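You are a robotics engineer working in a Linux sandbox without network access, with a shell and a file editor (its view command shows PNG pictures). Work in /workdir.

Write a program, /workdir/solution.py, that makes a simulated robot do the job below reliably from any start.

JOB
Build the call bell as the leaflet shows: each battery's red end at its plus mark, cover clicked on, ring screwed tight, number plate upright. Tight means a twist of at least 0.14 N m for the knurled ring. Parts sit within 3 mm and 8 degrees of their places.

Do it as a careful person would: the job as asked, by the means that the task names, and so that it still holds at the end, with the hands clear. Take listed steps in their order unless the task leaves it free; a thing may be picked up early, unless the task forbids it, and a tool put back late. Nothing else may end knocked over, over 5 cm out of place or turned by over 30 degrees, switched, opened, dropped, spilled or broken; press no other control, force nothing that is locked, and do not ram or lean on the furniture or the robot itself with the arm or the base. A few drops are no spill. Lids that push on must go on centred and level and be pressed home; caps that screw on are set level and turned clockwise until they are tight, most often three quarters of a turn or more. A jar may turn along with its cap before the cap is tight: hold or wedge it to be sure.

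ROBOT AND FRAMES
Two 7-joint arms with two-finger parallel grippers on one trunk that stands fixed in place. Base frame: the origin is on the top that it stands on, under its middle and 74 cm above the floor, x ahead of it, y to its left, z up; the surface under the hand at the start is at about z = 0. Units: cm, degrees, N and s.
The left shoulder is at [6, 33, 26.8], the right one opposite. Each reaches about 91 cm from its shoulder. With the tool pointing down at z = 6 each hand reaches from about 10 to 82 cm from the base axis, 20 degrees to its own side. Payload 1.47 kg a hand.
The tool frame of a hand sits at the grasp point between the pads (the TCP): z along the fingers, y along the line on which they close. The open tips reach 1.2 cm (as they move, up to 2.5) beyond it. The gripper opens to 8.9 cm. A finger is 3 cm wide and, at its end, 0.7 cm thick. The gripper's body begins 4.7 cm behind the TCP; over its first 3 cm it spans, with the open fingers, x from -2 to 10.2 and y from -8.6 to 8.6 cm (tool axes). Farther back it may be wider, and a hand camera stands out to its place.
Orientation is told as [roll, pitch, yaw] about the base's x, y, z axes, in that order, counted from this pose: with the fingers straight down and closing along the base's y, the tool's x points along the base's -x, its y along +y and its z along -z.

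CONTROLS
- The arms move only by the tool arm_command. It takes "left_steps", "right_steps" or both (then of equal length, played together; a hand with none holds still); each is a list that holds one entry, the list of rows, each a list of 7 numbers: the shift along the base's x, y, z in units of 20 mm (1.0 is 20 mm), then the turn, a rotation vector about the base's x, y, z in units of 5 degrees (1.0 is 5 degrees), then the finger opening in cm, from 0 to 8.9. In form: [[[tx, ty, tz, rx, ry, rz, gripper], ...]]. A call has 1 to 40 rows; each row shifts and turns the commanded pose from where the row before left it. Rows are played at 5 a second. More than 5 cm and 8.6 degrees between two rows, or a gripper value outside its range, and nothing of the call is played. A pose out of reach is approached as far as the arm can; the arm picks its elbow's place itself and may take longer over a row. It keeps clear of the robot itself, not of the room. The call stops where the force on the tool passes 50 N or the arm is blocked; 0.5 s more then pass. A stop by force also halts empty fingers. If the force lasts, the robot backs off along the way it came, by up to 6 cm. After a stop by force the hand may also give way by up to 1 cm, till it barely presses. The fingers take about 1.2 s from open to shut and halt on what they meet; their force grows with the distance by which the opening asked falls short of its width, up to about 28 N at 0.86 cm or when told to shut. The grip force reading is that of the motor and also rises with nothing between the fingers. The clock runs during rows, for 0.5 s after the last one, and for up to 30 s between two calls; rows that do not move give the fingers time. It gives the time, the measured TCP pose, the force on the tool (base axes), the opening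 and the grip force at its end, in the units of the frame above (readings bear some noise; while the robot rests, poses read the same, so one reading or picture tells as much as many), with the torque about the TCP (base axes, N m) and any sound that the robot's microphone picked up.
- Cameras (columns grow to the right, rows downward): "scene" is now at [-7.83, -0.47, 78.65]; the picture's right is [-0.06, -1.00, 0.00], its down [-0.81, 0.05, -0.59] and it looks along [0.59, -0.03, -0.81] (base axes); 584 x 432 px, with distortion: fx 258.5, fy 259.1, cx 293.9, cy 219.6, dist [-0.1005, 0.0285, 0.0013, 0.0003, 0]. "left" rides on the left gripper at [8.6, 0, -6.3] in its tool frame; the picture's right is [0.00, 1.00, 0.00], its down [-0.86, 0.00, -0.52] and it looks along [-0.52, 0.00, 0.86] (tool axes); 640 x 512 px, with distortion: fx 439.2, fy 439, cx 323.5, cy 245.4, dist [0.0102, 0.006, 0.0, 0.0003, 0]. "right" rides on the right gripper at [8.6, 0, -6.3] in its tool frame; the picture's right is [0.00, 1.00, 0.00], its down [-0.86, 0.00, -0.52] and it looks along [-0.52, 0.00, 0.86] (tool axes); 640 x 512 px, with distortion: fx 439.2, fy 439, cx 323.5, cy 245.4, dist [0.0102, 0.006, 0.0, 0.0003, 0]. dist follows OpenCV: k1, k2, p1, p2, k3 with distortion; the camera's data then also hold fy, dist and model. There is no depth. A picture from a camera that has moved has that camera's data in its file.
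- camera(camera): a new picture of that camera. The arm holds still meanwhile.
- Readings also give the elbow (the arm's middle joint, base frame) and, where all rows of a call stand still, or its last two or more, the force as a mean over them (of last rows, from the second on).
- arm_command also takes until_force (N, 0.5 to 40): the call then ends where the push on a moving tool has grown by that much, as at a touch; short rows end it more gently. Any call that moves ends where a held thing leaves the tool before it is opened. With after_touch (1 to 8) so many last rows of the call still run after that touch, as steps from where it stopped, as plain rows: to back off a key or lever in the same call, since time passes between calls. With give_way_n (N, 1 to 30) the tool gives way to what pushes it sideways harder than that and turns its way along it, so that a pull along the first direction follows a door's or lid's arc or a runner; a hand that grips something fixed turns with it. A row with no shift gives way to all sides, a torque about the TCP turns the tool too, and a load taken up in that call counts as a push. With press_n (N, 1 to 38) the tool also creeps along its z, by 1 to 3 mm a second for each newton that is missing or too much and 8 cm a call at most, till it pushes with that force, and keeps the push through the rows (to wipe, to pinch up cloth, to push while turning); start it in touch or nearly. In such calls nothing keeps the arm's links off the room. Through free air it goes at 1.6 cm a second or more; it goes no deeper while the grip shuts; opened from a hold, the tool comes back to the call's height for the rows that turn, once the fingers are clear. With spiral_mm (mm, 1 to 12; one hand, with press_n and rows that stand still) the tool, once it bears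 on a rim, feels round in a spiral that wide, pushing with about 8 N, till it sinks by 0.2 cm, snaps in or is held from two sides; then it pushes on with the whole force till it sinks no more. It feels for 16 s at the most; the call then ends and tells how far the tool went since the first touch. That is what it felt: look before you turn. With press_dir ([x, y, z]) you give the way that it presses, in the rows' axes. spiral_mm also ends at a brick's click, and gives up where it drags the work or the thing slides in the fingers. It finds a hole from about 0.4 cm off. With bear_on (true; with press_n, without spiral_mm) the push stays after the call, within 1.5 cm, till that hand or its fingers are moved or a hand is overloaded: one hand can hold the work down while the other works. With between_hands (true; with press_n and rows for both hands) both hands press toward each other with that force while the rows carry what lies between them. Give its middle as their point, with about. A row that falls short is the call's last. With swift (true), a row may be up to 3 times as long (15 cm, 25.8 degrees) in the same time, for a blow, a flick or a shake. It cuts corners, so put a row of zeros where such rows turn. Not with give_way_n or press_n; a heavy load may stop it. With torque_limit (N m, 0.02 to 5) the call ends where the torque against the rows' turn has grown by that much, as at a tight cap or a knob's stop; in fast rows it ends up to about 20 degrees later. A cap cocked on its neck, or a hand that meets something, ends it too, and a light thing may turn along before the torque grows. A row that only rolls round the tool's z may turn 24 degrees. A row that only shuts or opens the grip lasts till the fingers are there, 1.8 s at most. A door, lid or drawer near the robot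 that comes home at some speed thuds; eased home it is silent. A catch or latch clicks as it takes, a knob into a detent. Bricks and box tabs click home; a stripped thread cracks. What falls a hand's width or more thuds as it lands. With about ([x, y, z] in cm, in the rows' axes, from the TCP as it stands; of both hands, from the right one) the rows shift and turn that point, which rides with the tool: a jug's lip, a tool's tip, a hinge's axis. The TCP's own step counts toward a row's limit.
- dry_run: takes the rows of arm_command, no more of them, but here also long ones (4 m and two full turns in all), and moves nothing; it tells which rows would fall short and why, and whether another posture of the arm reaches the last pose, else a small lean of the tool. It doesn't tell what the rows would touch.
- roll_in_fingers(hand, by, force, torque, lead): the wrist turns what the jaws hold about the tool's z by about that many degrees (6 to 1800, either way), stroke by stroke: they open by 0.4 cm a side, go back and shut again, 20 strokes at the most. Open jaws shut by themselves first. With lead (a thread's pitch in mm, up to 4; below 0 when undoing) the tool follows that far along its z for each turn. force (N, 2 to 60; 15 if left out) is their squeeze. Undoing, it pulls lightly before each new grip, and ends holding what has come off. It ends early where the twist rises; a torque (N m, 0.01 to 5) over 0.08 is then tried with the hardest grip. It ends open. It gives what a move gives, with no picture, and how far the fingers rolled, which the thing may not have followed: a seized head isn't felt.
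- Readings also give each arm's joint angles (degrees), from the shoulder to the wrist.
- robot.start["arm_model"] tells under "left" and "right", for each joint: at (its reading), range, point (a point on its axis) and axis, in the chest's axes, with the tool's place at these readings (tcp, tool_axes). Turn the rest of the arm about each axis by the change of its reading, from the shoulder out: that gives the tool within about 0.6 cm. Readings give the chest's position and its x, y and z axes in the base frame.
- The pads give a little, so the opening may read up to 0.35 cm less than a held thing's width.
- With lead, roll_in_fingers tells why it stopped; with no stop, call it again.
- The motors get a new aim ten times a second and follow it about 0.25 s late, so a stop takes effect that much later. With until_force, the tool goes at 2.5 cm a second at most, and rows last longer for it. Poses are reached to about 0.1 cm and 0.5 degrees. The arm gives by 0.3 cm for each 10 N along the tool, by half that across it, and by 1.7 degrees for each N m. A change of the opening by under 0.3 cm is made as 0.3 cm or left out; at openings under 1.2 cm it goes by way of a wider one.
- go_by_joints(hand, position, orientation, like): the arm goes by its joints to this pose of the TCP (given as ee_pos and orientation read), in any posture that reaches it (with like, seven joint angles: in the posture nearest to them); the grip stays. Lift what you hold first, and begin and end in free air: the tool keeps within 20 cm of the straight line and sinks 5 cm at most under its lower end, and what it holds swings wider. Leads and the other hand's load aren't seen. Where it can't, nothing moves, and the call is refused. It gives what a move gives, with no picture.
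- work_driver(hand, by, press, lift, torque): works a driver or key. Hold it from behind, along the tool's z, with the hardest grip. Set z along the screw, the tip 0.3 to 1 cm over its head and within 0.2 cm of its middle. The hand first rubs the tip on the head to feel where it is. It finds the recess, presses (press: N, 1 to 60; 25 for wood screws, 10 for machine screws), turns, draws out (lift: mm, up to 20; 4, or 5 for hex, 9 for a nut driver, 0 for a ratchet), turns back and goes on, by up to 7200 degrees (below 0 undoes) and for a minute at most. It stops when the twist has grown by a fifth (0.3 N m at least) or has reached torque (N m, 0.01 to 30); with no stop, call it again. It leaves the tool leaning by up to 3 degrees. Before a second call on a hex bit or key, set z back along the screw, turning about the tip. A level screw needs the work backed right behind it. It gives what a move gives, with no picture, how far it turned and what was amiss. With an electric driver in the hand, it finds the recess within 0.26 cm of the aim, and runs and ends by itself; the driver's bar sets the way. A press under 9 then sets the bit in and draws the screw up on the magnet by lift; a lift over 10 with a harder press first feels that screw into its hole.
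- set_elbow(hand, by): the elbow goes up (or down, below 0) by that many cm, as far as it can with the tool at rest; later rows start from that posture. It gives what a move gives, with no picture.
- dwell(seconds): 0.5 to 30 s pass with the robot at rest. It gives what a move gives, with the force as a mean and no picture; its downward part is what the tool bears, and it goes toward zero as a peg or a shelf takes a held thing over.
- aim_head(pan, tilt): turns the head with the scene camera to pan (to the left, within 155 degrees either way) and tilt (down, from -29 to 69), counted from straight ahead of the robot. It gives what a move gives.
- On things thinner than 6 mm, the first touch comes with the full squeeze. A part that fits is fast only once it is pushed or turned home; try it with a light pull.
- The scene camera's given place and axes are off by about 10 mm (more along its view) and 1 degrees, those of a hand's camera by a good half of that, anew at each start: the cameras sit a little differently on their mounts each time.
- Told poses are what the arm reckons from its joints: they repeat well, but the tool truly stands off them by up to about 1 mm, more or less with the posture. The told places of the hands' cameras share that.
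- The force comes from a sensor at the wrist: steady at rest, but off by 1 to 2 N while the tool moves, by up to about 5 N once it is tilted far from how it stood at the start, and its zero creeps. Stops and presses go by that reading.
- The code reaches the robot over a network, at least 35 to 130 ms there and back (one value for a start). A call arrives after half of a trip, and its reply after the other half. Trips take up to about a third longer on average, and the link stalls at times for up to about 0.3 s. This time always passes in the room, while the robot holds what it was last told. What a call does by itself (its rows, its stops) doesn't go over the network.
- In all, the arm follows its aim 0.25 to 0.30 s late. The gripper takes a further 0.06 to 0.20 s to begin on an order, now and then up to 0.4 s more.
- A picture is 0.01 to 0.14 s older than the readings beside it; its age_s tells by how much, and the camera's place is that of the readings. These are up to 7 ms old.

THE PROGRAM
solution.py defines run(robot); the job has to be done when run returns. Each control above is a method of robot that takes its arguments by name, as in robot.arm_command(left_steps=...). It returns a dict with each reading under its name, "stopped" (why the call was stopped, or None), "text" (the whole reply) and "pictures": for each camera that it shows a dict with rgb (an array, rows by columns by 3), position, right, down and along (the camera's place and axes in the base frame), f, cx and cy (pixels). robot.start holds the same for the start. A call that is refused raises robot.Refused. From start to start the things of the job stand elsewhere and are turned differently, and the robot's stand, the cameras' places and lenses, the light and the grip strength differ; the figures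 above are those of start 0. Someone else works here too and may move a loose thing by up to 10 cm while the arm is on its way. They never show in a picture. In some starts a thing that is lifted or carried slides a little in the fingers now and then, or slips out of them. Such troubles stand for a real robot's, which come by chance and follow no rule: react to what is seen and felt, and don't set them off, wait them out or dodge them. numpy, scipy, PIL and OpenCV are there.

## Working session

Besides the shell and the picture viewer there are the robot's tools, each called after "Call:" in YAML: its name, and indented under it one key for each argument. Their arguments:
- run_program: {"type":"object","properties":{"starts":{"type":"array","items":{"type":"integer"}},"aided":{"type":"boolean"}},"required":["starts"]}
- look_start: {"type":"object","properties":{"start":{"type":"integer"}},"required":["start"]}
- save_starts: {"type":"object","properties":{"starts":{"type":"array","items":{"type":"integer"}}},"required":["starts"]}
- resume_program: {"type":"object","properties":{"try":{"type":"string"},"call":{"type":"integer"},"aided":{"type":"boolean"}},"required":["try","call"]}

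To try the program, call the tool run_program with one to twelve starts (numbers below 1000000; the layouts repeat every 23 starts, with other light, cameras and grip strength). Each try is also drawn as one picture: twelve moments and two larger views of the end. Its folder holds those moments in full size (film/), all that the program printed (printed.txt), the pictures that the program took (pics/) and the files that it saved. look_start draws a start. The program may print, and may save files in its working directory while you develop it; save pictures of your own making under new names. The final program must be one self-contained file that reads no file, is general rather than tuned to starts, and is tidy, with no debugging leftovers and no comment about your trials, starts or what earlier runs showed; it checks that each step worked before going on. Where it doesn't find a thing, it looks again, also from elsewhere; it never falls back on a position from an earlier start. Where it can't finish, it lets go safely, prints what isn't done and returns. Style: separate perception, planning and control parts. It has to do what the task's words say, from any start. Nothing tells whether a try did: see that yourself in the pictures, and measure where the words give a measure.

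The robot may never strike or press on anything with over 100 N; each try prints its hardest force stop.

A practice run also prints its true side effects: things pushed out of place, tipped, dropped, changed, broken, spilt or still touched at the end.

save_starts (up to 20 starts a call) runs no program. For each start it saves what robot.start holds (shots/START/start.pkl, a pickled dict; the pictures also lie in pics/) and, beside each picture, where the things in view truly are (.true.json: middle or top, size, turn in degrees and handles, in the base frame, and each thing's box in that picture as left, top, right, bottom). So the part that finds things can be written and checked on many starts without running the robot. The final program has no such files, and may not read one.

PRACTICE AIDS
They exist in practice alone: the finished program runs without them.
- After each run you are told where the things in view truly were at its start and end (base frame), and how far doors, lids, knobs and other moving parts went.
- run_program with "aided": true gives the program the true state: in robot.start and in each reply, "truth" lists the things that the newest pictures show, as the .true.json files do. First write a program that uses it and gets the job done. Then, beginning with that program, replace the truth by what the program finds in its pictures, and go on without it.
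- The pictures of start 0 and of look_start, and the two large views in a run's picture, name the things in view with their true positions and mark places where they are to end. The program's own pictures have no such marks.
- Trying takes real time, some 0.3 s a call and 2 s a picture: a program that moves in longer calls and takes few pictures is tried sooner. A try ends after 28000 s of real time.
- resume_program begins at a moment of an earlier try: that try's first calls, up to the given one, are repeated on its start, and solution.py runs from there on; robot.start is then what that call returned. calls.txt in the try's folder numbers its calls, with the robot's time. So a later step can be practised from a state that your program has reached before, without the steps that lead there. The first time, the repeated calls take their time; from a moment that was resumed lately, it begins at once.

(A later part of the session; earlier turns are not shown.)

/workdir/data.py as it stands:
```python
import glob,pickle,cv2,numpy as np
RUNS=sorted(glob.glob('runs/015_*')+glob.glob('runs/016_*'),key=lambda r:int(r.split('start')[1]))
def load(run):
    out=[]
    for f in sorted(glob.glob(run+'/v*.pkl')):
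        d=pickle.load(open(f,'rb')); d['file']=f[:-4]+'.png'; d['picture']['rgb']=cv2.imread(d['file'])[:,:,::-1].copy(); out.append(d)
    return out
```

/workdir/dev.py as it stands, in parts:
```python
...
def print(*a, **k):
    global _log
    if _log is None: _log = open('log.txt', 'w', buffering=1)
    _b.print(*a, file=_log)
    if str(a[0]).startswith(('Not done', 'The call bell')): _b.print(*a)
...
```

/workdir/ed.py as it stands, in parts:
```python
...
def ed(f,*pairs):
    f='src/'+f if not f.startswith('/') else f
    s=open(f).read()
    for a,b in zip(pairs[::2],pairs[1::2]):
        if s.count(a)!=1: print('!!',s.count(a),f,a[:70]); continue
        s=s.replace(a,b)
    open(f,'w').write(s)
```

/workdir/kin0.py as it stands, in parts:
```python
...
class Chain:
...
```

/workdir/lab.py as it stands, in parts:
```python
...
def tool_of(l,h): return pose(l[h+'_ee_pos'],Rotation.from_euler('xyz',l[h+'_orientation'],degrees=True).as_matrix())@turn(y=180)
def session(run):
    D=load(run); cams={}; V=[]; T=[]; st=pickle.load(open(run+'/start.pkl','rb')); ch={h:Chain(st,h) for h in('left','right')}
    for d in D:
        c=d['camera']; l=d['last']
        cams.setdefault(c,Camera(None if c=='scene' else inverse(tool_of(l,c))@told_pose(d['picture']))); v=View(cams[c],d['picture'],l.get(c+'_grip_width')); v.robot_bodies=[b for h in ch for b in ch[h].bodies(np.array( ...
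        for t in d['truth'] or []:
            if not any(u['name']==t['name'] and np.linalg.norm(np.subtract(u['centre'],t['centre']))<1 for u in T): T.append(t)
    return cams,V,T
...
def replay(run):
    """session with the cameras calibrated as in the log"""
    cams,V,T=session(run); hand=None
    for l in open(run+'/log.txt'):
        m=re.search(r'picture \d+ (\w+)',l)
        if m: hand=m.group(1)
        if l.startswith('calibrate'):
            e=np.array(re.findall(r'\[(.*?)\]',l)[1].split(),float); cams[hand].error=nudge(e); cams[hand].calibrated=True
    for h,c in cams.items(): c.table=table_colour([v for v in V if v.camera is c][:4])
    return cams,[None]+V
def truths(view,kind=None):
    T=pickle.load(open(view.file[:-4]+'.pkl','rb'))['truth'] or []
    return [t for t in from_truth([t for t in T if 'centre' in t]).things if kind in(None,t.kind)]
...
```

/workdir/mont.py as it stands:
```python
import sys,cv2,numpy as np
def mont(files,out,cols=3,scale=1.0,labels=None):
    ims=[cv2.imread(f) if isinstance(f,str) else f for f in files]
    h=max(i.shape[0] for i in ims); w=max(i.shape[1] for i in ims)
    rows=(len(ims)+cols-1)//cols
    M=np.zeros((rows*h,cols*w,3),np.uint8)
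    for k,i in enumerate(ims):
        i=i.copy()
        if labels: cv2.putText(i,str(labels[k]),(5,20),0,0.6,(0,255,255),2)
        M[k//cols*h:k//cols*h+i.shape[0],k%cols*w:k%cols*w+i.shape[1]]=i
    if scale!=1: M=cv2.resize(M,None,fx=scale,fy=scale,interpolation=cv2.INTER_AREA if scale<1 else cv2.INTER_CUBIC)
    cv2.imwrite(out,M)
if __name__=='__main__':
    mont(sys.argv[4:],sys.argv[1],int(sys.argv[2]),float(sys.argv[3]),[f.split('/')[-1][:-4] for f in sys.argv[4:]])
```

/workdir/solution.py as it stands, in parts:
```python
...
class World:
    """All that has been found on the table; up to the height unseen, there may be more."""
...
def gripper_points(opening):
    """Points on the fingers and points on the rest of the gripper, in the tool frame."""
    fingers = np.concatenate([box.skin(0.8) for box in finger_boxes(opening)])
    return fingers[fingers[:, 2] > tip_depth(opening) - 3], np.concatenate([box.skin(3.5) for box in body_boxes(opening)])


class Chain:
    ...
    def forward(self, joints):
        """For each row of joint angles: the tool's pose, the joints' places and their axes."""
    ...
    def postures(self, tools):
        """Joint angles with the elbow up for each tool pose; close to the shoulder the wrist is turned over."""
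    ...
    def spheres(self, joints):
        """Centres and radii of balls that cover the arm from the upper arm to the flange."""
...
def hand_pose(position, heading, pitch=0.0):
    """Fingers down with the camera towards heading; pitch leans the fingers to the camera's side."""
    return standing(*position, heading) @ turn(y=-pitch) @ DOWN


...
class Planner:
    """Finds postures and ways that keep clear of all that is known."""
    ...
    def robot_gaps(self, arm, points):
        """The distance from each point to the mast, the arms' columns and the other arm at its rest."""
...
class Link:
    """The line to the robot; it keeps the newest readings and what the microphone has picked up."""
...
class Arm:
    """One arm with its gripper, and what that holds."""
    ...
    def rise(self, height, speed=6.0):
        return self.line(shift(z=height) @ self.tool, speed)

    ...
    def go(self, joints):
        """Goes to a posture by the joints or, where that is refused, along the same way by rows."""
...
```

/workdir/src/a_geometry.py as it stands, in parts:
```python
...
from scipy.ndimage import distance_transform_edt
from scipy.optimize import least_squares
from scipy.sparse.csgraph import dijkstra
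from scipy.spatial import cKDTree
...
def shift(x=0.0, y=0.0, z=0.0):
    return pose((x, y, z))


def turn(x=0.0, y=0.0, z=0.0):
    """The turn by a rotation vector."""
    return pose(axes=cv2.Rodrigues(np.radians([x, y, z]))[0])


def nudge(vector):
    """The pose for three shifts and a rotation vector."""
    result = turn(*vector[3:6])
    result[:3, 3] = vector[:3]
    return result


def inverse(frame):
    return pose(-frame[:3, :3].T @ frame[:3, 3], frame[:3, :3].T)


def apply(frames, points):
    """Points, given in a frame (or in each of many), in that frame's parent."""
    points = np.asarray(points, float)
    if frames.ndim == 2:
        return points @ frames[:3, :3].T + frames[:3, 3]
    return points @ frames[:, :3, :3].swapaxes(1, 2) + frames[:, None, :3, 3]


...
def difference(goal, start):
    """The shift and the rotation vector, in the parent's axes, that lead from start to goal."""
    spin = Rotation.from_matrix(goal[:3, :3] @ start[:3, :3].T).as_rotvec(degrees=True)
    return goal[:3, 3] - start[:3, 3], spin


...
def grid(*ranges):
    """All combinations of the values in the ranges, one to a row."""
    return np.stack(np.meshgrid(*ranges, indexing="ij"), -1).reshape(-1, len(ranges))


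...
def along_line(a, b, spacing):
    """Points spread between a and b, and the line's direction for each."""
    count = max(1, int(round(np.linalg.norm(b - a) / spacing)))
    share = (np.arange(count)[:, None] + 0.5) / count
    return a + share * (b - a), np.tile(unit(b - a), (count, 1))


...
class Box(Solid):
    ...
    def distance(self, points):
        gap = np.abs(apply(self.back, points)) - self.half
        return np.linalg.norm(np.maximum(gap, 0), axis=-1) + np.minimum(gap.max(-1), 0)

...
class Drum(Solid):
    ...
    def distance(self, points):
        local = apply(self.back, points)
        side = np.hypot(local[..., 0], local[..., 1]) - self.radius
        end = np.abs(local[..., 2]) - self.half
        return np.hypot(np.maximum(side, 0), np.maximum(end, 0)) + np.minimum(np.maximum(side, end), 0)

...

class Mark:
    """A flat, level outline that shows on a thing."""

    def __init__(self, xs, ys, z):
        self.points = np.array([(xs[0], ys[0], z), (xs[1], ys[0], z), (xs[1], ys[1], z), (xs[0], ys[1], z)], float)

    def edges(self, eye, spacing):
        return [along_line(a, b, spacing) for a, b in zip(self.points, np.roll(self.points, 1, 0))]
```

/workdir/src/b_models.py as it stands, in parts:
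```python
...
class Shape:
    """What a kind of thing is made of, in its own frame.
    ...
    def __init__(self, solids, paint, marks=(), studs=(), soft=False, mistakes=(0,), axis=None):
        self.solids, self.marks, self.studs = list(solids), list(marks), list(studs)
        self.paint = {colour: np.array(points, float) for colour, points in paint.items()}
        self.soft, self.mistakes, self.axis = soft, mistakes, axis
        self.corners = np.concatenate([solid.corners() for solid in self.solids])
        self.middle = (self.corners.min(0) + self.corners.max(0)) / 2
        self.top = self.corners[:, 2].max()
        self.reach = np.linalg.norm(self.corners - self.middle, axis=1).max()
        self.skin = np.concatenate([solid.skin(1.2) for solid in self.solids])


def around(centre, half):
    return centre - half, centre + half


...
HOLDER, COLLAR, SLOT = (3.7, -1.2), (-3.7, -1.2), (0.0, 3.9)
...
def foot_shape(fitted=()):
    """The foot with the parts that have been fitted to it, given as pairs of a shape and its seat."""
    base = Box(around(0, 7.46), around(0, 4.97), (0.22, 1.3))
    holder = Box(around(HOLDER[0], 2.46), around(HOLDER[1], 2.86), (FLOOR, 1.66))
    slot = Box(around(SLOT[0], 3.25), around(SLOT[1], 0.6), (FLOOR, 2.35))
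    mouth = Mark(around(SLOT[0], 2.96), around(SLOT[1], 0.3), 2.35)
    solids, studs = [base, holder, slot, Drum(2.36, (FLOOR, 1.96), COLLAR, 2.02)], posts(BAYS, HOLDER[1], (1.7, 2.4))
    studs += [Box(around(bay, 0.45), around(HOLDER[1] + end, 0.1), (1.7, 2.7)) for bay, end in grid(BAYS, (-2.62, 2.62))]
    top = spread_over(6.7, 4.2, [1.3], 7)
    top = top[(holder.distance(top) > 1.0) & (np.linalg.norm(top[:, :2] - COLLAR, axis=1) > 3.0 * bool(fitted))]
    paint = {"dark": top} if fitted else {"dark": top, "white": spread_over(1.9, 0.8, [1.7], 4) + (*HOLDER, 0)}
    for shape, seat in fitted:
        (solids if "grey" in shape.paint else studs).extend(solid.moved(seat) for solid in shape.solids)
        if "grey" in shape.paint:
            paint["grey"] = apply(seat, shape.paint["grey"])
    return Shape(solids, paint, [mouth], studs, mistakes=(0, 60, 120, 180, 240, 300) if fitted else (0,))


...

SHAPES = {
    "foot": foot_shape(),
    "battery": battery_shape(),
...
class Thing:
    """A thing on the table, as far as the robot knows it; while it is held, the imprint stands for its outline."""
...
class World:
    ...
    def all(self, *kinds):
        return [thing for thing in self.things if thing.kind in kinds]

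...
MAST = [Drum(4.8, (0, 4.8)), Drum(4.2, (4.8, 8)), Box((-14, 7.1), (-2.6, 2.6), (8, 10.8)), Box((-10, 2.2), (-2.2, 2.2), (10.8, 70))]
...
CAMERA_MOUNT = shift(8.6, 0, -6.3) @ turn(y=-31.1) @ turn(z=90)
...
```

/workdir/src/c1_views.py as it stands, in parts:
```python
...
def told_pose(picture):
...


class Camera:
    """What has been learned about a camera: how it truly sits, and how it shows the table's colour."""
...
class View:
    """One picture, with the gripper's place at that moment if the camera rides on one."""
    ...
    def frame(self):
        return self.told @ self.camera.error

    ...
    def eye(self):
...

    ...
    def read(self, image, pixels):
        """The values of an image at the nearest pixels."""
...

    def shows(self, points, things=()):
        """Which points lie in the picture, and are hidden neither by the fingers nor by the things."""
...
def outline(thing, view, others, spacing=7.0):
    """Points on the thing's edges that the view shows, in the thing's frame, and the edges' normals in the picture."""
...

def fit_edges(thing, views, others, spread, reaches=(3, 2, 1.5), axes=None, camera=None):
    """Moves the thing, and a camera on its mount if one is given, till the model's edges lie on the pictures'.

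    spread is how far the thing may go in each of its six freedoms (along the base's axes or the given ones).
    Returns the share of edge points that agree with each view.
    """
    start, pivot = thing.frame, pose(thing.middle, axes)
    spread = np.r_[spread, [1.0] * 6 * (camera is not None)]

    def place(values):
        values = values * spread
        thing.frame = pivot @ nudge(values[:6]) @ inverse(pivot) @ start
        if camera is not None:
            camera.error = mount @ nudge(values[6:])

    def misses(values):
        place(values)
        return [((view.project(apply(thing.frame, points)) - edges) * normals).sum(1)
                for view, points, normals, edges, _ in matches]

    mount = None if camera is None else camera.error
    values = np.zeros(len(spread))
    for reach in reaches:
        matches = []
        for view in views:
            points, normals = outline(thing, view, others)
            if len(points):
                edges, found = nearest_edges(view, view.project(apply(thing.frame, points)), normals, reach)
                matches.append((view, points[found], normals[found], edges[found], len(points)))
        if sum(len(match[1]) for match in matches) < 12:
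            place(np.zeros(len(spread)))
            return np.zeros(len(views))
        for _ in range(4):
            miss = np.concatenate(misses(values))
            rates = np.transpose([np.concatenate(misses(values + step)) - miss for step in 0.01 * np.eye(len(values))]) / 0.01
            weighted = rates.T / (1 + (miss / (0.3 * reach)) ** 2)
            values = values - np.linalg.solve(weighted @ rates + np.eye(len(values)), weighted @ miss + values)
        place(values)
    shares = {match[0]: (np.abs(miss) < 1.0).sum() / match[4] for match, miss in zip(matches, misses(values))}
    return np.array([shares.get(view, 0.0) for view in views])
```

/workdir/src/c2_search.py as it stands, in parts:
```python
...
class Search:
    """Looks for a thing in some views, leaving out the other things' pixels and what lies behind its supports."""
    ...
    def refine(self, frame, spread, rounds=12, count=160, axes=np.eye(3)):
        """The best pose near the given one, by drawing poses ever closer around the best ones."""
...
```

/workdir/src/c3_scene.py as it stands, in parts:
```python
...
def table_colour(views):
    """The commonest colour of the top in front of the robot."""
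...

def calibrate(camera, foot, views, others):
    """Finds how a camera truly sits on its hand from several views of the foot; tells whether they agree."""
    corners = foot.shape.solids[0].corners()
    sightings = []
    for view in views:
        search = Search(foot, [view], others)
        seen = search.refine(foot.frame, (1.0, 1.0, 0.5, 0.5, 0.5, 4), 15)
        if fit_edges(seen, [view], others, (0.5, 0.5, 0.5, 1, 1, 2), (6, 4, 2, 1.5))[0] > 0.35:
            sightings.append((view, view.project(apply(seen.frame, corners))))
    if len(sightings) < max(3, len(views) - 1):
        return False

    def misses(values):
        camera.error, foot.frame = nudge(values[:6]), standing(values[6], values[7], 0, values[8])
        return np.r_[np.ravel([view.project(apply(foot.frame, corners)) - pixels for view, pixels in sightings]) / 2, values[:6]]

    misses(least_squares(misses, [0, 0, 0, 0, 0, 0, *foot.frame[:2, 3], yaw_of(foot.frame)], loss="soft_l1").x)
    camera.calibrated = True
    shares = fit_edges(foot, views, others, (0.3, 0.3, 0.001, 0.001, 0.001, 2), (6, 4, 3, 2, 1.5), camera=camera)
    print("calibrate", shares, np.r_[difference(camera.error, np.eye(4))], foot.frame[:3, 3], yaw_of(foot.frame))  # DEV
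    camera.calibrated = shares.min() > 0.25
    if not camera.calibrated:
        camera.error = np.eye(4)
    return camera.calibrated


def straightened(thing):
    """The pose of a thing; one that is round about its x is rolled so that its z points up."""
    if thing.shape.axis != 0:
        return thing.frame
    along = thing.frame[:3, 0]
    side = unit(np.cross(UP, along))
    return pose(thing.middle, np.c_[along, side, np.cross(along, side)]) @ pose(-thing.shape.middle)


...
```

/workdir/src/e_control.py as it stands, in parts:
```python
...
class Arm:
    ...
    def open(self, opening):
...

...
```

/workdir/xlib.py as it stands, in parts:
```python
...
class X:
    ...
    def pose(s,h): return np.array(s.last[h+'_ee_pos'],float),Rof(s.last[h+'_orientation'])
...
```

```bash
cd /workdir && rm -rf src_v2 && cp -r src src_v2 && python - <<'E'
from ed import ed
ed('a_geometry.py',
'''class Mark:
    """A flat, level outline that shows on a thing."""

    def __init__(self, xs, ys, z):
        self.points = np.array([(xs[0], ys[0], z), (xs[1], ys[0], z), (xs[1], ys[1], z), (xs[0], ys[1], z)], float)

    def edges(self, eye, spacing):
        return [along_line(a, b, spacing) for a, b in zip(self.points, np.roll(self.points, 1, 0))]
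''','''class Mark:
    """A line that shows on a thing and runs through these points."""

    def __init__(self, points):
        self.points = np.array(points, float)

    def corners(self):
        return self.points

    def skin(self, spacing):
        return np.concatenate([points for points, _ in self.edges(None, spacing)])

    def edges(self, eye, spacing):
        return [along_line(a, b, spacing) for a, b in zip(self.points, self.points[1:])]
''',
'from scipy.optimize import least_squares\n','')
ed('b_models.py',
'[solid.corners() for solid in self.solids])\n        self.middle','[piece.corners() for piece in self.solids or self.marks])\n        self.middle',
'[solid.skin(1.2) for solid in self.solids]','[piece.skin(1.2) for piece in self.solids or self.marks]',
'Mark(around(SLOT[0], 2.96), around(SLOT[1], 0.3), 2.35)','Mark(grid(around(SLOT[0], 2.96), around(SLOT[1], 0.3), [2.35])[[0, 1, 3, 2, 0]])',
'''SHAPES = {
''','''def fingers_shape():
    """The wide open fingers in the tool frame, with the outline that they show to the hand camera."""
    lines = np.array([[(-1.611, 4.523, -1.457), (-1.611, 4.523, 0.543)], [(-0.9, 4.523, 1.237), (1.0, 4.523, 1.237)],
                      [(1.4, 4.72, 1.226), (1.4, 5.08, 1.226)], [(1.514, 5.216, 0.643), (1.514, 5.216, -0.157)]])
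    return Shape([], {"dark": grid((-1.1, 0, 1.1), (-4.55, 4.55), (-1, 0, 0.9))},
                 [Mark(line * (1, side, 1)) for line in lines for side in (-1, 1)])


SHAPES = {
    "fingers": fingers_shape(),
''')
ed('c1_views.py',
'''def fit_edges(thing, views, others, spread, reaches=(3, 2, 1.5), axes=None, camera=None):
    """Moves the thing, and a camera on its mount if one is given, till the model's edges lie on the pictures'.
''','''def fit_edges(thing, views, others, spread, reaches=(3, 2, 1.5), axes=None, spacing=7.0):
    """Moves the thing till the model's edges lie on the pictures'.
''',
'''    spread = np.r_[spread, [1.0] * 6 * (camera is not None)]

    def place(values):
        values = values * spread
        thing.frame = pivot @ nudge(values[:6]) @ inverse(pivot) @ start
        if camera is not None:
            camera.error = mount @ nudge(values[6:])
''','''
    def place(values):
        thing.frame = pivot @ nudge(values * spread) @ inverse(pivot) @ start
''',
'''    mount = None if camera is None else camera.error
    values = np.zeros(len(spread))''','''    values = np.zeros(6)''',
'outline(thing, view, others)\n','outline(thing, view, others, spacing)\n',
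'place(np.zeros(len(spread)))','thing.frame = start',
'0.01 * np.eye(len(values))','0.01 * np.eye(6)','rates + np.eye(len(values))','rates + np.eye(6)')
s=open('src/c3_scene.py').read()
a,b=s.index('def calibrate('),s.index('def straightened')
s=s[:a]+'''def calibrate(camera, views):
    """Finds how a camera truly sits on its hand from the outline of the wide open fingers, which all the views share."""
    blend, tool = copy.copy(views[0]), views[0].tool
    blend.rgb, blend.tool, blend.robot_bodies, blend.cache = np.mean([view.rgb for view in views], 0), None, [], {}
    search, fits = Search(Thing("fingers"), [blend], ()), []
    for scale in (0.5, 0.8, 1.0, 1.2):
        fit = search.refine(tool, scale * np.array((0.8, 0.8, 0.8, 1, 1, 1)), 18, 300)
        fits.append((fit_edges(fit, [blend], (), (1, 1, 1, 2, 2, 2), (8, 4, 2, 1.5), spacing=2.0)[0], fit))
    share, fit = max(fits, key=lambda pair: pair[0])
    if share > 0.7:
        camera.error, camera.calibrated = inverse(blend.told) @ tool @ inverse(fit.frame) @ blend.frame, True
    print("calibrate", np.array([f[0] for f in fits]), np.r_[difference(camera.error, np.eye(4))].round(4).tolist())  # DEV


'''+s[b:]
open('src/c3_scene.py','w').write(s)
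E
sed -i "s/\[1\].split(),float); cams/[1].replace(',',' ').split(),float); cams/" lab.py
cat > e13.py <<'E'
from lab import *
out={}
for run in sorted(glob.glob('runs/01[569]_*')+glob.glob('runs/021_*')):
    D=[]
    for f in sorted(glob.glob(run+'/v*.pkl')):
        d=pickle.load(open(f,'rb')); c=d['camera']
        if c!='scene' and d['last'][c+'_grip_width']>8.8 and sum(x['camera']==c for x in D)<3:
            d['picture']['rgb']=cv2.imread(f[:-4]+'.png')[:,:,::-1].copy(); D.append(d)
    for c in('left','right'):
        ds=[d for d in D if d['camera']==c]
        if len(ds)<2: continue
        cam=Camera(inverse(tool_of(ds[0]['last'],c))@told_pose(ds[0]['picture'])); vs=[View(cam,d['picture'],8.9) for d in ds]; cam.table=table_colour(vs); t=time.time()
        print(run[5:],c[0],np.r_[difference(cam.mount,CAMERA_MOUNT)],end=' '); calibrate(cam,vs)
E
python e13.py | sed -E 's/ +/ /g; s/(\.[0-9][0-9])[0-9]+/\1/g'
```

```text
015_start14 l [ 0. -0.04 -0.13 0.15 0.2 0.16] calibrate [1. 1. 1. 1.] [-0.45, 0.34, -1.05, -0.39, -0.01, -0.29]
015_start5 l [ 0.06 -0.11 -0.1 -0.07 -0.1 0.04] calibrate [1. 1. 1. 1.] [0.10, 0.74, -0.60, 0.61, -0.02, 0.29]
015_start5 r [ 0.24 -0.01 0.17 -0.03 -0.03 0.07] calibrate [1. 1. 1. 1.] [0.46, 0.95, -1.15, -0.01, 0.13, -0.40]
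015_start7 l [ 0.07 -0.12 -0.15 -0.01 0.06 0. ] calibrate [1. 1. 1. 1.] [0.18, 0.09, -0.10, 0.03, 0.44, 0.51]
016_start1 l [ 0.03 -0.12 -0.12 -0.06 -0.01 0.1 ] calibrate [1. 1. 1. 1.] [0.35, 0.04, -0.06, -0.17, 0.13, 0.03]
016_start12 l [ 0.06 -0.11 -0.11 -0.11 0.08 0.13] calibrate [1. 1. 1. 1.] [-0.18, -0.31, 0.77, 0.00, 0.94, -0.01]
016_start13 l [ 0.06 -0.13 -0.09 0. -0.15 0.05] calibrate [1. 1. 1. 1.] [0.15, 0.53, -0.12, 0.65, -0.44, 0.18]
016_start18 l [ 0.06 -0.08 -0.12 0.04 -0. 0.05] calibrate [1. 1. 1. 1.] [0.42, -0.43, 0.73, -0.55, 0.46, -0.68]
016_start2 l [ 0.05 -0.16 -0.12 -0.18 0.09 0. ] calibrate [1. 1. 1. 1.] [0.41, -0.06, -0.04, 0.12, -0.74, 0.37]
016_start2 r [-0.05 0.02 0. 0.08 -0.02 0.13] calibrate [1. 1. 1. 1.] [-0.02, -0.60, 0.47, -0.37, -0.49, 0.14]
016_start22 l [ 0.06 -0.14 -0.15 0.08 -0.09 0.04] calibrate [1. 1. 1. 1.] [0.02, 0.11, 0.80, 0.12, 0.33, -0.06]
016_start24 l [ 0.04 -0.11 -0.13 -0.06 -0.01 -0.02] calibrate [1. 1. 1. 1.] [-0.65, -0.02, 0.88, 0.49, 0.66, 0.25]
016_start27 l [ 0.03 -0.11 -0.12 -0.08 -0.04 0.05] calibrate [1. 1. 1. 1.] [0.19, 0.03, 0.42, 0.43, -0.59, 0.06]
016_start9 l [ 0.04 -0.11 -0.11 0.05 -0.03 0.02] calibrate [1. 1. 1. 1.] [0.39, -0.53, 1.38, 0.10, -0.06, 0.27]
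019_start0 l [ 0.05 -0.16 -0.1 -0. -0.03 -0.09] calibrate [1. 1. 1. 1.] [-0.38, 0.41, 0.94, -0.07, 0.35, -0.35]
019_start0 r [-0.07 -0.01 0.02 0.02 -0.07 0.08] calibrate [0.98 0.98 0.98 0.98] [0.21, 0.23, 0.03, 0.27, -0.41, -0.18]
019_start1 l [ 0.05 -0.14 -0.12 -0.08 0. 0.03] calibrate [1. 1. 1. 1.] [0.39, 0.06, -0.05, -0.20, -0.00, 0.11]
019_start10 l [ 0.04 -0.12 -0.09 0.09 0.01 -0.03] calibrate [1. 1. 1. 1.] [-0.74, 0.33, 0.36, 0.48, -0.14, 0.73]
019_start10 r [-0.05 -0.01 0.03 -0.03 0.01 -0.02] calibrate [1. 1. 1. 1.] [-0.82, -0.22, 0.84, -0.50, -0.54, 0.33]
019_start14 l [ 0.03 -0.13 -0.08 0.02 -0.1 0.09] calibrate [1. 1. 1. 1.] [-0.37, 0.38, -1.08, -0.12, -0.10, -0.31]
019_start14 r [-0.1 0. -0.02 0.05 0.02 0.07] calibrate [1. 1. 1. 1.] [-0.29, -0.40, 1.07, 0.28, 0.22, -0.63]
019_start2 l [ 0.07 -0.07 -0.1 0.05 -0.08 0.08] calibrate [1. 1. 1. 1.] [0.33, -0.03, -0.05, 0.30, -0.55, 0.43]
019_start2 r [-0.07 -0.01 -0. 0.03 -0.02 0.07] calibrate [1. 1. 1. 1.] [0.00, -0.64, 0.47, -0.48, -0.59, 0.16]
019_start3 l [ 0.04 -0.1 -0.11 0.03 -0. -0.06] calibrate [1. 1. 1. 1.] [-0.35, -0.00, 0.43, -0.30, 0.48, 0.80]
019_start6 l [ 0.05 -0.12 -0.13 -0.13 -0.01 -0.05] calibrate [1. 1. 1. 1.] [0.28, -0.13, 0.00, 0.66, 0.36, -0.08]
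019_start8 l [ 0.04 -0.1 -0.11 -0.02 -0.08 -0.08] calibrate [1. 1. 1. 1.] [0.11, 0.34, 0.83, -0.80, 0.05, 0.22]
021_start0 l [ 0.05 -0.14 -0.1 -0.06 -0.08 -0.01] calibrate [1. 1. 1. 1.] [-0.39, 0.41, 0.94, -0.03, 0.30, -0.44]
021_start1 l [ 0.06 -0.12 -0.09 -0.12 -0.05 0.01] calibrate [1. 1. 1. 1.] [0.38, 0.09, -0.06, -0.11, -0.08, 0.11]
021_start11 l [ 0.08 -0.14 -0.1 0.03 -0.05 0.02] calibrate [0.99 0.99 0.99 0.99] [-0.08, 0.06, 0.18, 0.30, 0.36, 0.32]
021_start14 l [ 0.04 -0.11 -0.11 -0.05 -0.04 0.04] calibrate [1. 1. 1. 1.] [-0.39, 0.39, -1.05, -0.15, -0.19, -0.31]
021_start14 r [-0.07 -0.04 0.01 -0.02 -0.02 0.07] calibrate [1. 1. 1. 1.] [-0.24, -0.38, 1.06, 0.23, 0.12, -0.65]
021_start16 l [ 0.06 -0.13 -0.1 -0.09 -0.01 -0.05] calibrate [1. 1. 1. 1.] [-0.00, -0.69, 0.28, 0.01, 0.09, -0.30]
021_start16 r [-0.03 -0. -0.01 -0.04 -0.02 0.02] calibrate [1. 1. 1. 1.] [-0.15, 0.53, -0.88, -0.14, 0.33, 0.26]
021_start2 l [ 0.07 -0.1 -0.15 0.02 0.02 0.02] calibrate [0.99 0.99 0.99 0.99] [0.35, -0.05, -0.01, 0.24, -0.58, 0.46]
021_start2 r [-0.06 -0.02 -0.03 0.05 0.08 0.02] calibrate [1. 1. 1. 1.] [0.00, -0.62, 0.49, -0.45, -0.55, 0.22]
021_start5 l [ 0.09 -0.09 -0.1 -0.07 -0.09 -0.05] calibrate [1. 1. 1. 1.] [0.08, 0.75, -0.57, 0.46, -0.04, 0.36]
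021_start8 l [ 0.07 -0.07 -0.13 -0.04 -0.07 -0.02] calibrate [1. 1. 1. 1.] [0.08, 0.35, 0.86, -0.84, 0.08, 0.16]
021_start9 l [ 0.09 -0.13 -0.09 -0.12 -0.19 -0.04] calibrate [1. 1. 1. 1.] [0.44, -0.46, 1.38, 0.39, -0.37, 0.27]
```

```bash
cd /workdir && cat > e14.py <<'E'
from lab import *
for s in (0,1,2,5,11):
    st=pickle.load(open(f'shots/{s}/start.pkl','rb')); print(s,*[np.r_[difference(inverse(tool_of(st,h))@told_pose(st['pictures'][h]),CAMERA_MOUNT)] for h in('left','right')])
print({k:v for k,v in st['pictures']['left'].items() if k!='rgb'})
for run in ('runs/021_start11','runs/021_start8','runs/021_start9'):
    R={'go':[],'ar':[]}; A=[]
    for l in open(run+'/log.txt'):
        m=re.match(r'\s+#\d+ t\d+ cpu\S+ (..)',l)
        if m: k=m.group(1)
        m=re.search(r'picture (\d+) left',l)
        if m:
            d=pickle.load(open(run+'/v%03d.pkl'%int(m.group(1)),'rb')); x=difference(inverse(tool_of(d['last'],'left'))@told_pose(d['picture']),CAMERA_MOUNT); R[k].append(np.r_[x]); A.append(d['picture'].get('age_s'))
    print(run,A[:8])
    for k in R: print(k,np.mean(R[k],0),np.std(R[k],0),np.abs(R[k]).max(0))
print(d['last']['text'][:300])
E
python e14.py
```

```text
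0 [ 0.06 -0.11 -0.13 -0.01  0.04 -0.01] [-0.07 -0.03  0.01 -0.03  0.01 -0.02]
1 [ 0.06 -0.09 -0.13  0.04 -0.05  0.09] [-0.07 -0.01  0.    0.02 -0.    0.15]
2 [ 0.04 -0.11 -0.12 -0.07 -0.06 -0.02] [-0.1  -0.02 -0.02 -0.04 -0.1   0.05]
5 [ 0.05 -0.1  -0.13  0.06 -0.01  0.  ] [ 0.21 -0.05  0.17  0.01 -0.05  0.03]
11 [ 0.04 -0.13 -0.12 -0.02 -0.04  0.  ] [-0.05 -0.03 -0.01 -0.06 -0.05  0.09]
{'position': array([27.03, 29.38, 41.39]), 'right': array([-0.,  1., -0.]), 'down': array([0.86, 0.  , 0.52]), 'along': array([ 0.52, -0.  , -0.86]), 'f': 439.2, 'cx': 323.5, 'cy': 245.4, 'fy': 439.0, 'dist': array([0.01, 0.01, 0.  , 0.  , 0.  ]), 'model': 'radial', 'age_s': 0.047}
runs/021_start11 [0.033, 0.037, 0.036, 0.049, 0.046, 0.041, 0.035, 0.051]
go [ 0.06 -0.11 -0.11  0.02 -0.06  0.04] [0.02 0.02 0.02 0.07 0.06 0.06] [0.09 0.16 0.17 0.19 0.19 0.17]
ar [ 0.05 -0.1  -0.13 -0.   -0.05  0.04] [0.02 0.01 0.02 0.05 0.05 0.04] [0.07 0.12 0.15 0.06 0.09 0.08]
runs/021_start8 [0.052, 0.026, 0.048, 0.025, 0.046, 0.024, 0.033, 0.046]
go [ 0.06 -0.12 -0.12 -0.01 -0.04 -0.01] [0.02 0.02 0.02 0.05 0.05 0.05] [0.1  0.2  0.17 0.18 0.14 0.21]
ar [ 0.05 -0.12 -0.11 -0.01 -0.03 -0.  ] [0.02 0.02 0.02 0.04 0.05 0.03] [0.08 0.18 0.14 0.09 0.1  0.07]
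runs/021_start9 [0.113, 0.123, 0.104, 0.1, 0.106, 0.092, 0.096, 0.093]
go [ 0.05 -0.1  -0.11 -0.03 -0.08 -0.03] [0.02 0.03 0.02 0.07 0.06 0.04] [0.09 0.13 0.15 0.14 0.19 0.08]
ar [ 0.08 -0.11 -0.1   0.   -0.1  -0.  ] [0. 0. 0. 0. 0. 0.] [0.08 0.11 0.1  0.   0.1  0.  ]
clock: 81.6
left_ee_pos: [18.91, 14.92, 4.19]
left_orientation: [0.0, 33.6, -177.5]
left_ft_force: [-0.5, 0.0, 0.4]
left_mean force: [-0.49, -0.03, 0.47]
left_moment: [-0.01, -0.09, -0.02]
left_grip_width: 1.39
left_finger_force: 26.4
left_joint angles: [102.6, 12.1, 7.0, 165.2, 114.7, -36.0, -3.5]
```

```bash
cd /workdir && cat >> lab.py <<'E'
def recal(run):
    """session with the cameras calibrated by the fingers"""
    import io,contextlib,os
    cams,V,T=session(run)
    for h,c in cams.items():
        vs=[v for v in V if v.camera is c]
        if h=='scene': c.table=table_colour(vs); continue
        M=np.mean([inverse(tool_of(v.last,h))@v.told for v in vs],0); c.mount=pose(M[:3,3],Rotation.from_matrix(M[:3,:3]).as_matrix())
        for v in vs: v.tool=v.told@inverse(c.mount)
        c.table=table_colour(vs[:4])
        with contextlib.redirect_stdout(io.StringIO()): calibrate(c,[v for v in vs if v.opening>8.8][:4])
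    return cams,[None]+V
E
cat > e15.py <<'E'
from lab import *
R=[]
for run in sorted(glob.glob('runs/01[56]_*')+glob.glob('runs/021_*')):
    cams,V=recal(run); n=0
    for v in V[1:30]:
        if v.name=='scene': continue
        T=truths(v); f=[t for t in T if t.kind=='foot']
        if not f: continue
        f=f[0]; f.frame[2,3]=0
        if not v.shows(apply(f.frame,f.shape.corners),[t for t in T if t is not f]).all(): continue
        a=f.middle; sh=fit_edges(f,[v],[t for t in T if t is not f],(.4,.4,.4,.01,.01,2),(8,6,4,2,1.5))[0]
        if sh>.6: R.append(np.r_[np.linalg.norm(a-v.eye),(f.middle-a)@v.frame[:3,:3],f.middle-a,v.name=='left'])
R=np.array(R); np.save('/tmp/R.npy',R)
for h in(1,0):
  for a,b in((0,22),(22,27),(27,40),(40,99)):
    r=R[(R[:,0]>a)&(R[:,0]<=b)&(R[:,7]==h)]
    if len(r): print(h,a,b,len(r),np.median(r,0)[:7],r.std(0)[1:7])
E
python e15.py
```

```text
1 0 22 44 [21.21  0.01 -0.06  0.02 -0.02 -0.   -0.05] [0.07 0.07 0.08 0.09 0.07 0.08]
1 22 27 37 [22.32  0.03 -0.06  0.01 -0.01 -0.04 -0.03] [0.06 0.06 0.07 0.07 0.07 0.07]
1 27 40 21 [30.3   0.04 -0.09  0.01  0.   -0.02 -0.05] [0.07 0.09 0.09 0.1  0.09 0.1 ]
1 40 99 58 [52.52  0.09 -0.19  0.03  0.06 -0.02 -0.09] [0.1  0.12 0.17 0.15 0.18 0.17]
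0 0 22 10 [21.4  -0.03 -0.02  0.03 -0.01 -0.03 -0.03] [0.02 0.04 0.06 0.05 0.05 0.05]
0 22 27 5 [23.17  0.04  0.02 -0.06  0.02  0.06  0.06] [0.04 0.05 0.04 0.03 0.01 0.03]
0 27 40 6 [29.87 -0.05 -0.08 -0.07 -0.01  0.1   0.05] [0.05 0.05 0.09 0.06 0.11 0.07]
0 40 99 2 [56.28 -0.   -0.01 -0.19  0.06 -0.    0.18] [0.02 0.03 0.   0.04 0.01 0.02]
```

```bash
cd /workdir && python - <<'E'
from lab import *
L=np.array([m.points for m in SHAPES['fingers'].marks[1::2]])
C=CAMERA_MOUNT@shift(z=8)@turn(x=-.22)@shift(z=-8)@inverse(CAMERA_MOUNT)
N=apply(C,L).round(3)
f=lambda l:'['+', '.join('(%g, %g, %g)'%tuple(p) for p in l)+']'
s=open('src/b_models.py').read(); a=s.index('    lines = np.array([[(-1.611'); b=s.index('    return Shape([], {"dark"')
s=s[:a]+'    lines = np.array([%s, %s,\n                      %s, %s])\n'%tuple(map(f,N))+s[b:]
open('src/b_models.py','w').write(s); print(s[a:a+330])
E
python e15.py
```

```text
    lines = np.array([[(-1.603, 4.523, -1.48), (-1.611, 4.523, 0.52)], [(-0.903, 4.523, 1.216), (0.997, 4.523, 1.224)],
                      [(1.397, 4.72, 1.214), (1.397, 5.08, 1.214)], [(1.514, 5.216, 0.632), (1.517, 5.216, -0.168)]])
    return Shape([], {"dark": grid((-1.1, 0, 1.1), (-4.55, 4.55), (-1, 0, 0.9))},
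          
1 0 22 43 [21.21  0.02 -0.01  0.02 -0.    0.01 -0.01] [0.07 0.07 0.08 0.09 0.07 0.06]
1 22 27 36 [22.32  0.03  0.01  0.   -0.01 -0.02  0.01] [0.06 0.06 0.06 0.06 0.07 0.06]
1 27 40 23 [30.36  0.04 -0.02  0.   -0.   -0.    0.02] [0.07 0.09 0.08 0.09 0.07 0.08]
1 40 99 58 [52.52  0.09 -0.02  0.01  0.03 -0.04 -0.04] [0.1  0.13 0.14 0.13 0.12 0.13]
0 0 22 10 [21.4  -0.03  0.03  0.01  0.01 -0.01  0.02] [0.02 0.04 0.05 0.04 0.06 0.03]
0 22 27 5 [23.17  0.04  0.08 -0.07  0.03  0.02  0.09] [0.04 0.05 0.04 0.04 0.03 0.02]
0 27 40 6 [29.86 -0.05  0.01 -0.06 -0.    0.03  0.06] [0.05 0.05 0.08 0.07 0.07 0.06]
0 40 99 2 [56.27 -0.    0.14 -0.17 -0.05 -0.06  0.2 ] [0.01 0.02 0.06 0.02 0.07 0.06]
```

```bash
cd /workdir && cp solution.py /tmp/sol_021.py && cat > x1.py <<'E'


def run(robot):
    import pickle
    link=Link(robot); arms=[Arm(link,h) for h in('left','right')]; L,R=arms; out=[]
    for a in arms: a.rise(max(0,42-a.tool[2,3]),12)
    for a in (R,L): a.go(np.array([-55,-8,0,112,0,75,0.])); a.rest=a.joints; print(a.joints,a.tool[:3,3])
    w=World(); w.unseen=0; P=Planner(w,arms); rng=np.random.default_rng(0)
    for a,o,sd in((R,L,1),(L,R,-1)):
        a.go(a.chain.postures(hand_pose((42,-10*sd,42),30*sd)[None])[0][0]); home=a.tool; q0=a.joints; n=0
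        while n<(170 if a is R else 130):
            p=(rng.uniform(-2,40),rng.uniform(-12,45) if a is R else rng.uniform(-8,33),rng.uniform(3,22)); hd=rng.uniform(-180,180); lean=rng.uniform(-25,46)
            t=hand_pose(p,hd,lean); q,ok=a.chain.postures(t[None]); q=q[0]
            if not ok[0] or abs(q[4])>80: continue
            pts=apply(t,np.concatenate(gripper_points(8.9))); c,r=a.chain.spheres(q)
            g=min(P.robot_gaps(a,pts).min(),(P.robot_gaps(a,c[0,3:])-r[3:]).min())
            if not -4<g<8: continue
            way=a.chain.forward(np.linspace(q0,q,13))[0]; way[0]=home
            rows=[[*(d[0]/2).tolist(),*(d[1]/5).tolist(),8.9] for d in (difference(y,x) for x,y in zip(way,way[1:]))]
            try: txt=robot.dry_run(**{a.hand+'_steps':[rows]})['text']
            except robot.Refused as e: txt='REFUSED '+str(e)
            out.append((a.hand,q0,q,o.joints,txt)); n+=1
        a.go(a.rest)
    pickle.dump((out,{k:v for k,v in robot.start.items() if k!='pictures'}),open('dry.pkl','wb'))
E
cat src/*.py x1.py > solution.py
```

```text
(no output)
```

Call:
run_program:
  starts: [0]
  aided: true

```text
start 0: the program ran to its end; ended at 75 s after 308 calls; force stops 0; side effects: none; picture: runs/022_start0/film.png
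truly, at the start (base frame, cm): call bell foot middle [55.2, 5.6, 1.4], turned 95.0 degrees; bell battery middle [38.1, 6.1, 1.7], turned -65.0 degrees; bell battery middle [29.3, 11.2, 1.7], turned 174.0 degrees; radio module middle [69.4, 4.3, 2.1], turned -167.0 degrees; bell button middle [65.6, 11.3, 1.8], turned 20.0 degrees; table number plate middle [73.5, -0.6, 4.0], turned -178.0 degrees; battery cover middle [33.6, -0.7, 2.1], turned -89.0 degrees; knurled ring middle [82.7, 3.6, 1.9], turned 12.0 degrees; call bell leaflet middle [54.4, -17.6, 13.3], turned 176.0 degrees; battery board middle [31.3, 5.9, 0.9], turned 174.0 degrees; bell parts board middle [73.3, 6.9, 1.0], turned -178.0 degrees
truly, at the end (base frame, cm): call bell foot middle [55.2, 5.6, 1.4], turned 95.0 degrees; bell battery middle [38.1, 6.1, 1.7], turned -65.0 degrees; bell battery middle [29.3, 11.2, 1.7], turned 174.0 degrees; radio module middle [69.4, 4.3, 2.1], turned -167.0 degrees; bell button middle [65.6, 11.3, 1.8], turned 20.0 degrees; table number plate middle [73.5, -0.6, 4.0], turned -178.0 degrees; battery cover middle [33.6, -0.7, 2.1], turned -89.0 degrees; knurled ring middle [82.7, 3.6, 1.9], turned 12.0 degrees
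[-54.2  -8.   -0.9 112.    0.   75.    0. ] [ 31.34 -69.3   31.22]
[-52.5  -8.1  -2.4 112.2  -0.3  74.9   0.5] [31.38 69.24 31.21]
```

```bash
cd /workdir && cat > e16.py <<'E'
from lab import *
from collections import Counter
O,st=pickle.load(open('runs/022_start0/dry.pkl','rb')); ch={h:Chain(st,h) for h in('left','right')}
print([o[4] for o in O if 'short' in o[4]][0][:900]); print([o[4] for o in O if 'short' not in o[4]][0][:500])
R=[]
for h,q0,q,oq,txt in O:
    m=re.findall(r'row (\d+): ([^;]*); short by ([\d.]+) cm and ([\d.]+)',txt); why=m[-1][1] if m and m[-1][0]=='12' else 'ok' if not m else 'mid'
    R.append((h,q,oq,why,float(m[-1][2]) if m else 0))
print(Counter((r[0],r[3]) for r in R))
E
python e16.py
```

```text
right hand would fall short: row 11, 12 (row 11: the arm would meet the robot's body; short by 3.1 cm and 3.0 degrees; no clear posture reaches the last pose from here; it does with the tool turned by [9.0, 11.0, 5.0] degrees about the base axes)
every row is in reach
Counter({('left', 'ok'): 117, ('right', 'ok'): 111, ('right', 'mid'): 40, ('right', 'the arm would meet the other arm'): 15, ('left', 'mid'): 9, ('right', "the arm would meet the robot's body"): 4, ('left', "the arm would meet the robot's body"): 4})
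```

```bash
cd /workdir && cat > e16.py <<'E'
from lab import *
from collections import Counter
O,st=pickle.load(open('runs/022_start0/dry.pkl','rb')); ch={h:Chain(st,h) for h in('left','right')}
R=[]
for h,q0,q,oq,txt in O:
    m=re.search(r'row (\d+): ([^;]*); short by ([\d.]+) cm and ([\d.]+)',txt); path=np.linspace(q0,q,13)
    if not m: R.append((h,q,oq,'ok')); continue
    k=int(m.group(1)); step=np.linalg.norm(np.diff(ch[h].forward(path[k-1:k+1])[0][:,:3,3],axis=0)); f=1-float(m.group(3))/step
    R.append((h,path[k-1]+max(f,0)*(path[k]-path[k-1]),oq,m.group(2)[-9:]))
def gaps(h,q,oq):
    c,r=ch[h].spheres(q); t=ch[h].forward(q)[0][0]; pts=apply(t,np.concatenate(gripper_points(8.9))); o=ch['left' if h=='right' else 'right']; oc,orr=o.spheres(oq)
    C=np.r_[c[0],pts]; Rr=np.r_[r,np.zeros(len(pts))]; red=lambda d:np.r_[d[3:12],d[12:].min()]
    A=np.linalg.norm(C[:,None]-oc[0],axis=2)-orr; col=np.min([s.distance(C) for s in o.column],0)
    return red(np.minimum(A.min(1),col)-Rr),red(np.min([s.distance(C) for s in MAST],0)-Rr),c[0],t
if __name__=='__main__':
  print(Counter(r[3] for r in R))
  for why,i in(('other arm',0),("ot's body",1)):
    print(why)
    for r in [r for r in R if r[3]==why][:22]:
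        g=gaps(*r[:3]); print(' ',r[0][0],g[i].round().astype(int),'wrist',g[2][8].round(),'tcp',g[3][:3,3].round())
    ok=np.array([gaps(*r[:3])[i] for r in R if r[3]=='ok']); print(' ok min',np.sort(ok,0)[:3].round(1))
E
python e16.py
```

```text
Counter({'ok': 228, 'other arm': 49, "ot's body": 23})
other arm
  r [39 34 28 23 18 13 10 10 10  6] wrist [18.  6. 50.] tcp [21. 13. 25.]
  r [35 30 25 20 16 12 10 12 11  5] wrist [23. 11. 51.] tcp [24. 19. 26.]
  r [31 26 21 17 13  9  8  8  9  6] wrist [22. 14. 46.] tcp [24. 20. 21.]
  r [28 23 19 16 12  9  9  9  8  3] wrist [25. 17. 41.] tcp [14. 17. 18.]
  r [29 24 20 16 11  7  3  5  7  5] wrist [13. 11. 35.] tcp [12. 12.  9.]
  r [26 22 18 14 11  9 11 11 10  4] wrist [27. 21. 40.] tcp [22. 34. 18.]
  r [23 20 16 12  9  7  4  5  6  3] wrist [21. 18. 30.] tcp [26. 34. 11.]
  r [26 22 18 14 11 10 11 10 11  7] wrist [28. 22. 46.] tcp [24. 25. 20.]
  r [34 29 24 19 15  9  3  5  7  6] wrist [16.  9. 43.] tcp [25. 20. 21.]
  r [33 28 24 20 16 13 11 12 13  7] wrist [23. 10. 42.] tcp [24. 18. 17.]
  r [21 16 12  8  6  3  3  5  6  4] wrist [21. 25. 30.] tcp [27. 38.  8.]
  r [23 21 18 15 13 10  4  6  7  6] wrist [20. 13. 27.] tcp [28. 25.  6.]
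  r [25 20 16 12  7  4  3  5  6  2] wrist [20. 20. 38.] tcp [24. 26. 13.]
  r [21 17 12  8  5  3  4  5  6  3] wrist [22. 26. 32.] tcp [24. 33.  7.]
  r [33 28 23 19 14 10  7  7  8  6] wrist [19. 11. 42.] tcp [19. 21. 18.]
  r [37 32 27 23 19 14  8  9  9  7] wrist [16.  5. 42.] tcp [22. 18. 21.]
  r [32 27 23 20 15 11  5  7  7  3] wrist [15.  8. 36.] tcp [18. 21. 14.]
  r [40 34 28 22 15 10  5  6  6  5] wrist [12.  7. 50.] tcp [13. 14. 25.]
  r [30 26 21 17 14 10 10 10 11  7] wrist [24. 15. 45.] tcp [22. 18. 19.]
  r [31 26 21 16 12  7  5  5  6  7] wrist [19. 14. 46.] tcp [22. 22. 21.]
  r [26 21 18 13  9  6  4  6  6  4] wrist [20. 17. 36.] tcp [23. 26. 12.]
  r [37 32 27 23 18 14  9  9  9  7] wrist [19.  6. 44.] tcp [27. 23. 26.]
 ok min [[19.3 14.9 11.   8.4  5.2  3.2  1.3  4.2  4.5  0.7]
 [21.4 17.7 12.6  8.4  5.7  4.2  2.   4.3  5.   1.1]
 [21.6 18.9 14.8 11.3  8.6  6.3  2.6  4.7  5.3  1.7]]
ot's body
  r [33 27 22 16  9  3 -3 -3 -4 -2] wrist [  2. -13.  43.] tcp [ 4. -1. 20.]
  r [16 11  6  1  0  0  5  4  2 -2] wrist [ 9.  5. 46.] tcp [ 2.  0. 22.]
  r [25 21 16 12  7  3  3  2  2 -2] wrist [  8. -11.  36.] tcp [ 6.  3. 14.]
  r [20 17 14 11  7  3  1  1  1 -2] wrist [  8. -11.  31.] tcp [ 8. -3.  7.]
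  r [24 20 15 10  5  0 -5 -5 -6 -2] wrist [  4. -10.  36.] tcp [ 7.  4. 14.]
  r [12  8  4  2  2  3  8  5  3 -2] wrist [12.  6. 39.] tcp [-0.  1. 17.]
  r [37 32 25 19 12  5 -2 -1 -2 -2] wrist [  3. -15.  46.] tcp [ 6. -3. 23.]
  r [28 23 17 10  4 -3 -9 -8 -6 -2] wrist [ 1. -7. 48.] tcp [ 7.  0. 24.]
  r [35 29 24 18 12  5  0 -1 -2 -2] wrist [  2. -15.  41.] tcp [ 6.  0. 20.]
  r [23 18 14  9  3 -2 -7 -6 -4 -2] wrist [ 3. -7. 38.] tcp [ 6. -3. 13.]
  l [28 24 19 14  9  4 -2 -1  0 -2] wrist [ 6. 13. 36.] tcp [ 7.  4. 12.]
  l [22 19 15 11  7  3 -1  0  1 -2] wrist [ 8. 11. 33.] tcp [9. 2. 9.]
  l [15 12  8  5  2  1  4  4  3  0] wrist [11.  3. 35.] tcp [ 7. -0.  9.]
  l [15 11  8  5  2  2  5  4  3 -1] wrist [12.  1. 36.] tcp [ 6.  5. 11.]
  l [24 20 14  9  3 -3 -9 -7 -4 -1] wrist [ 1.  7. 41.] tcp [12.  6. 17.]
  l [23 19 15 10  5  1 -1  0  0 -2] wrist [ 7.  9. 36.] tcp [ 7.  3. 11.]
  l [24 24 25 26 27 30 34 33 32 23] wrist [24. 33. 41.] tcp [17. 29. 16.]
  l [37 31 25 19 13  6 -1  0  1 -2] wrist [ 5. 15. 43.] tcp [ 5.  8. 18.]
  l [41 35 29 23 17 11  7 10 12 14] wrist [10. 19. 47.] tcp [12. 24. 22.]
  l [36 31 25 19 13  7  0  0 -1 -2] wrist [ 5. 16. 40.] tcp [ 7.  1. 20.]
  l [33 27 21 15  8  1 -6 -4 -2 -2] wrist [ 2. 11. 48.] tcp [ 5.  9. 22.]
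  l [11  9  6  5  5  5  9  8  6 -1] wrist [15. -2. 33.] tcp [8. 3. 8.]
 ok min [[ 3.6  1.9 -1.6 -2.6 -3.1 -3.7 -3.5 -3.1 -2.4 -2.1]
 [ 4.   2.2 -0.7 -1.4 -3.  -3.4 -2.8 -0.8 -1.5 -2. ]
 [ 4.1  3.1 -0.1 -1.2 -2.7 -0.8 -2.5 -0.7 -0.5 -1.6]]
```

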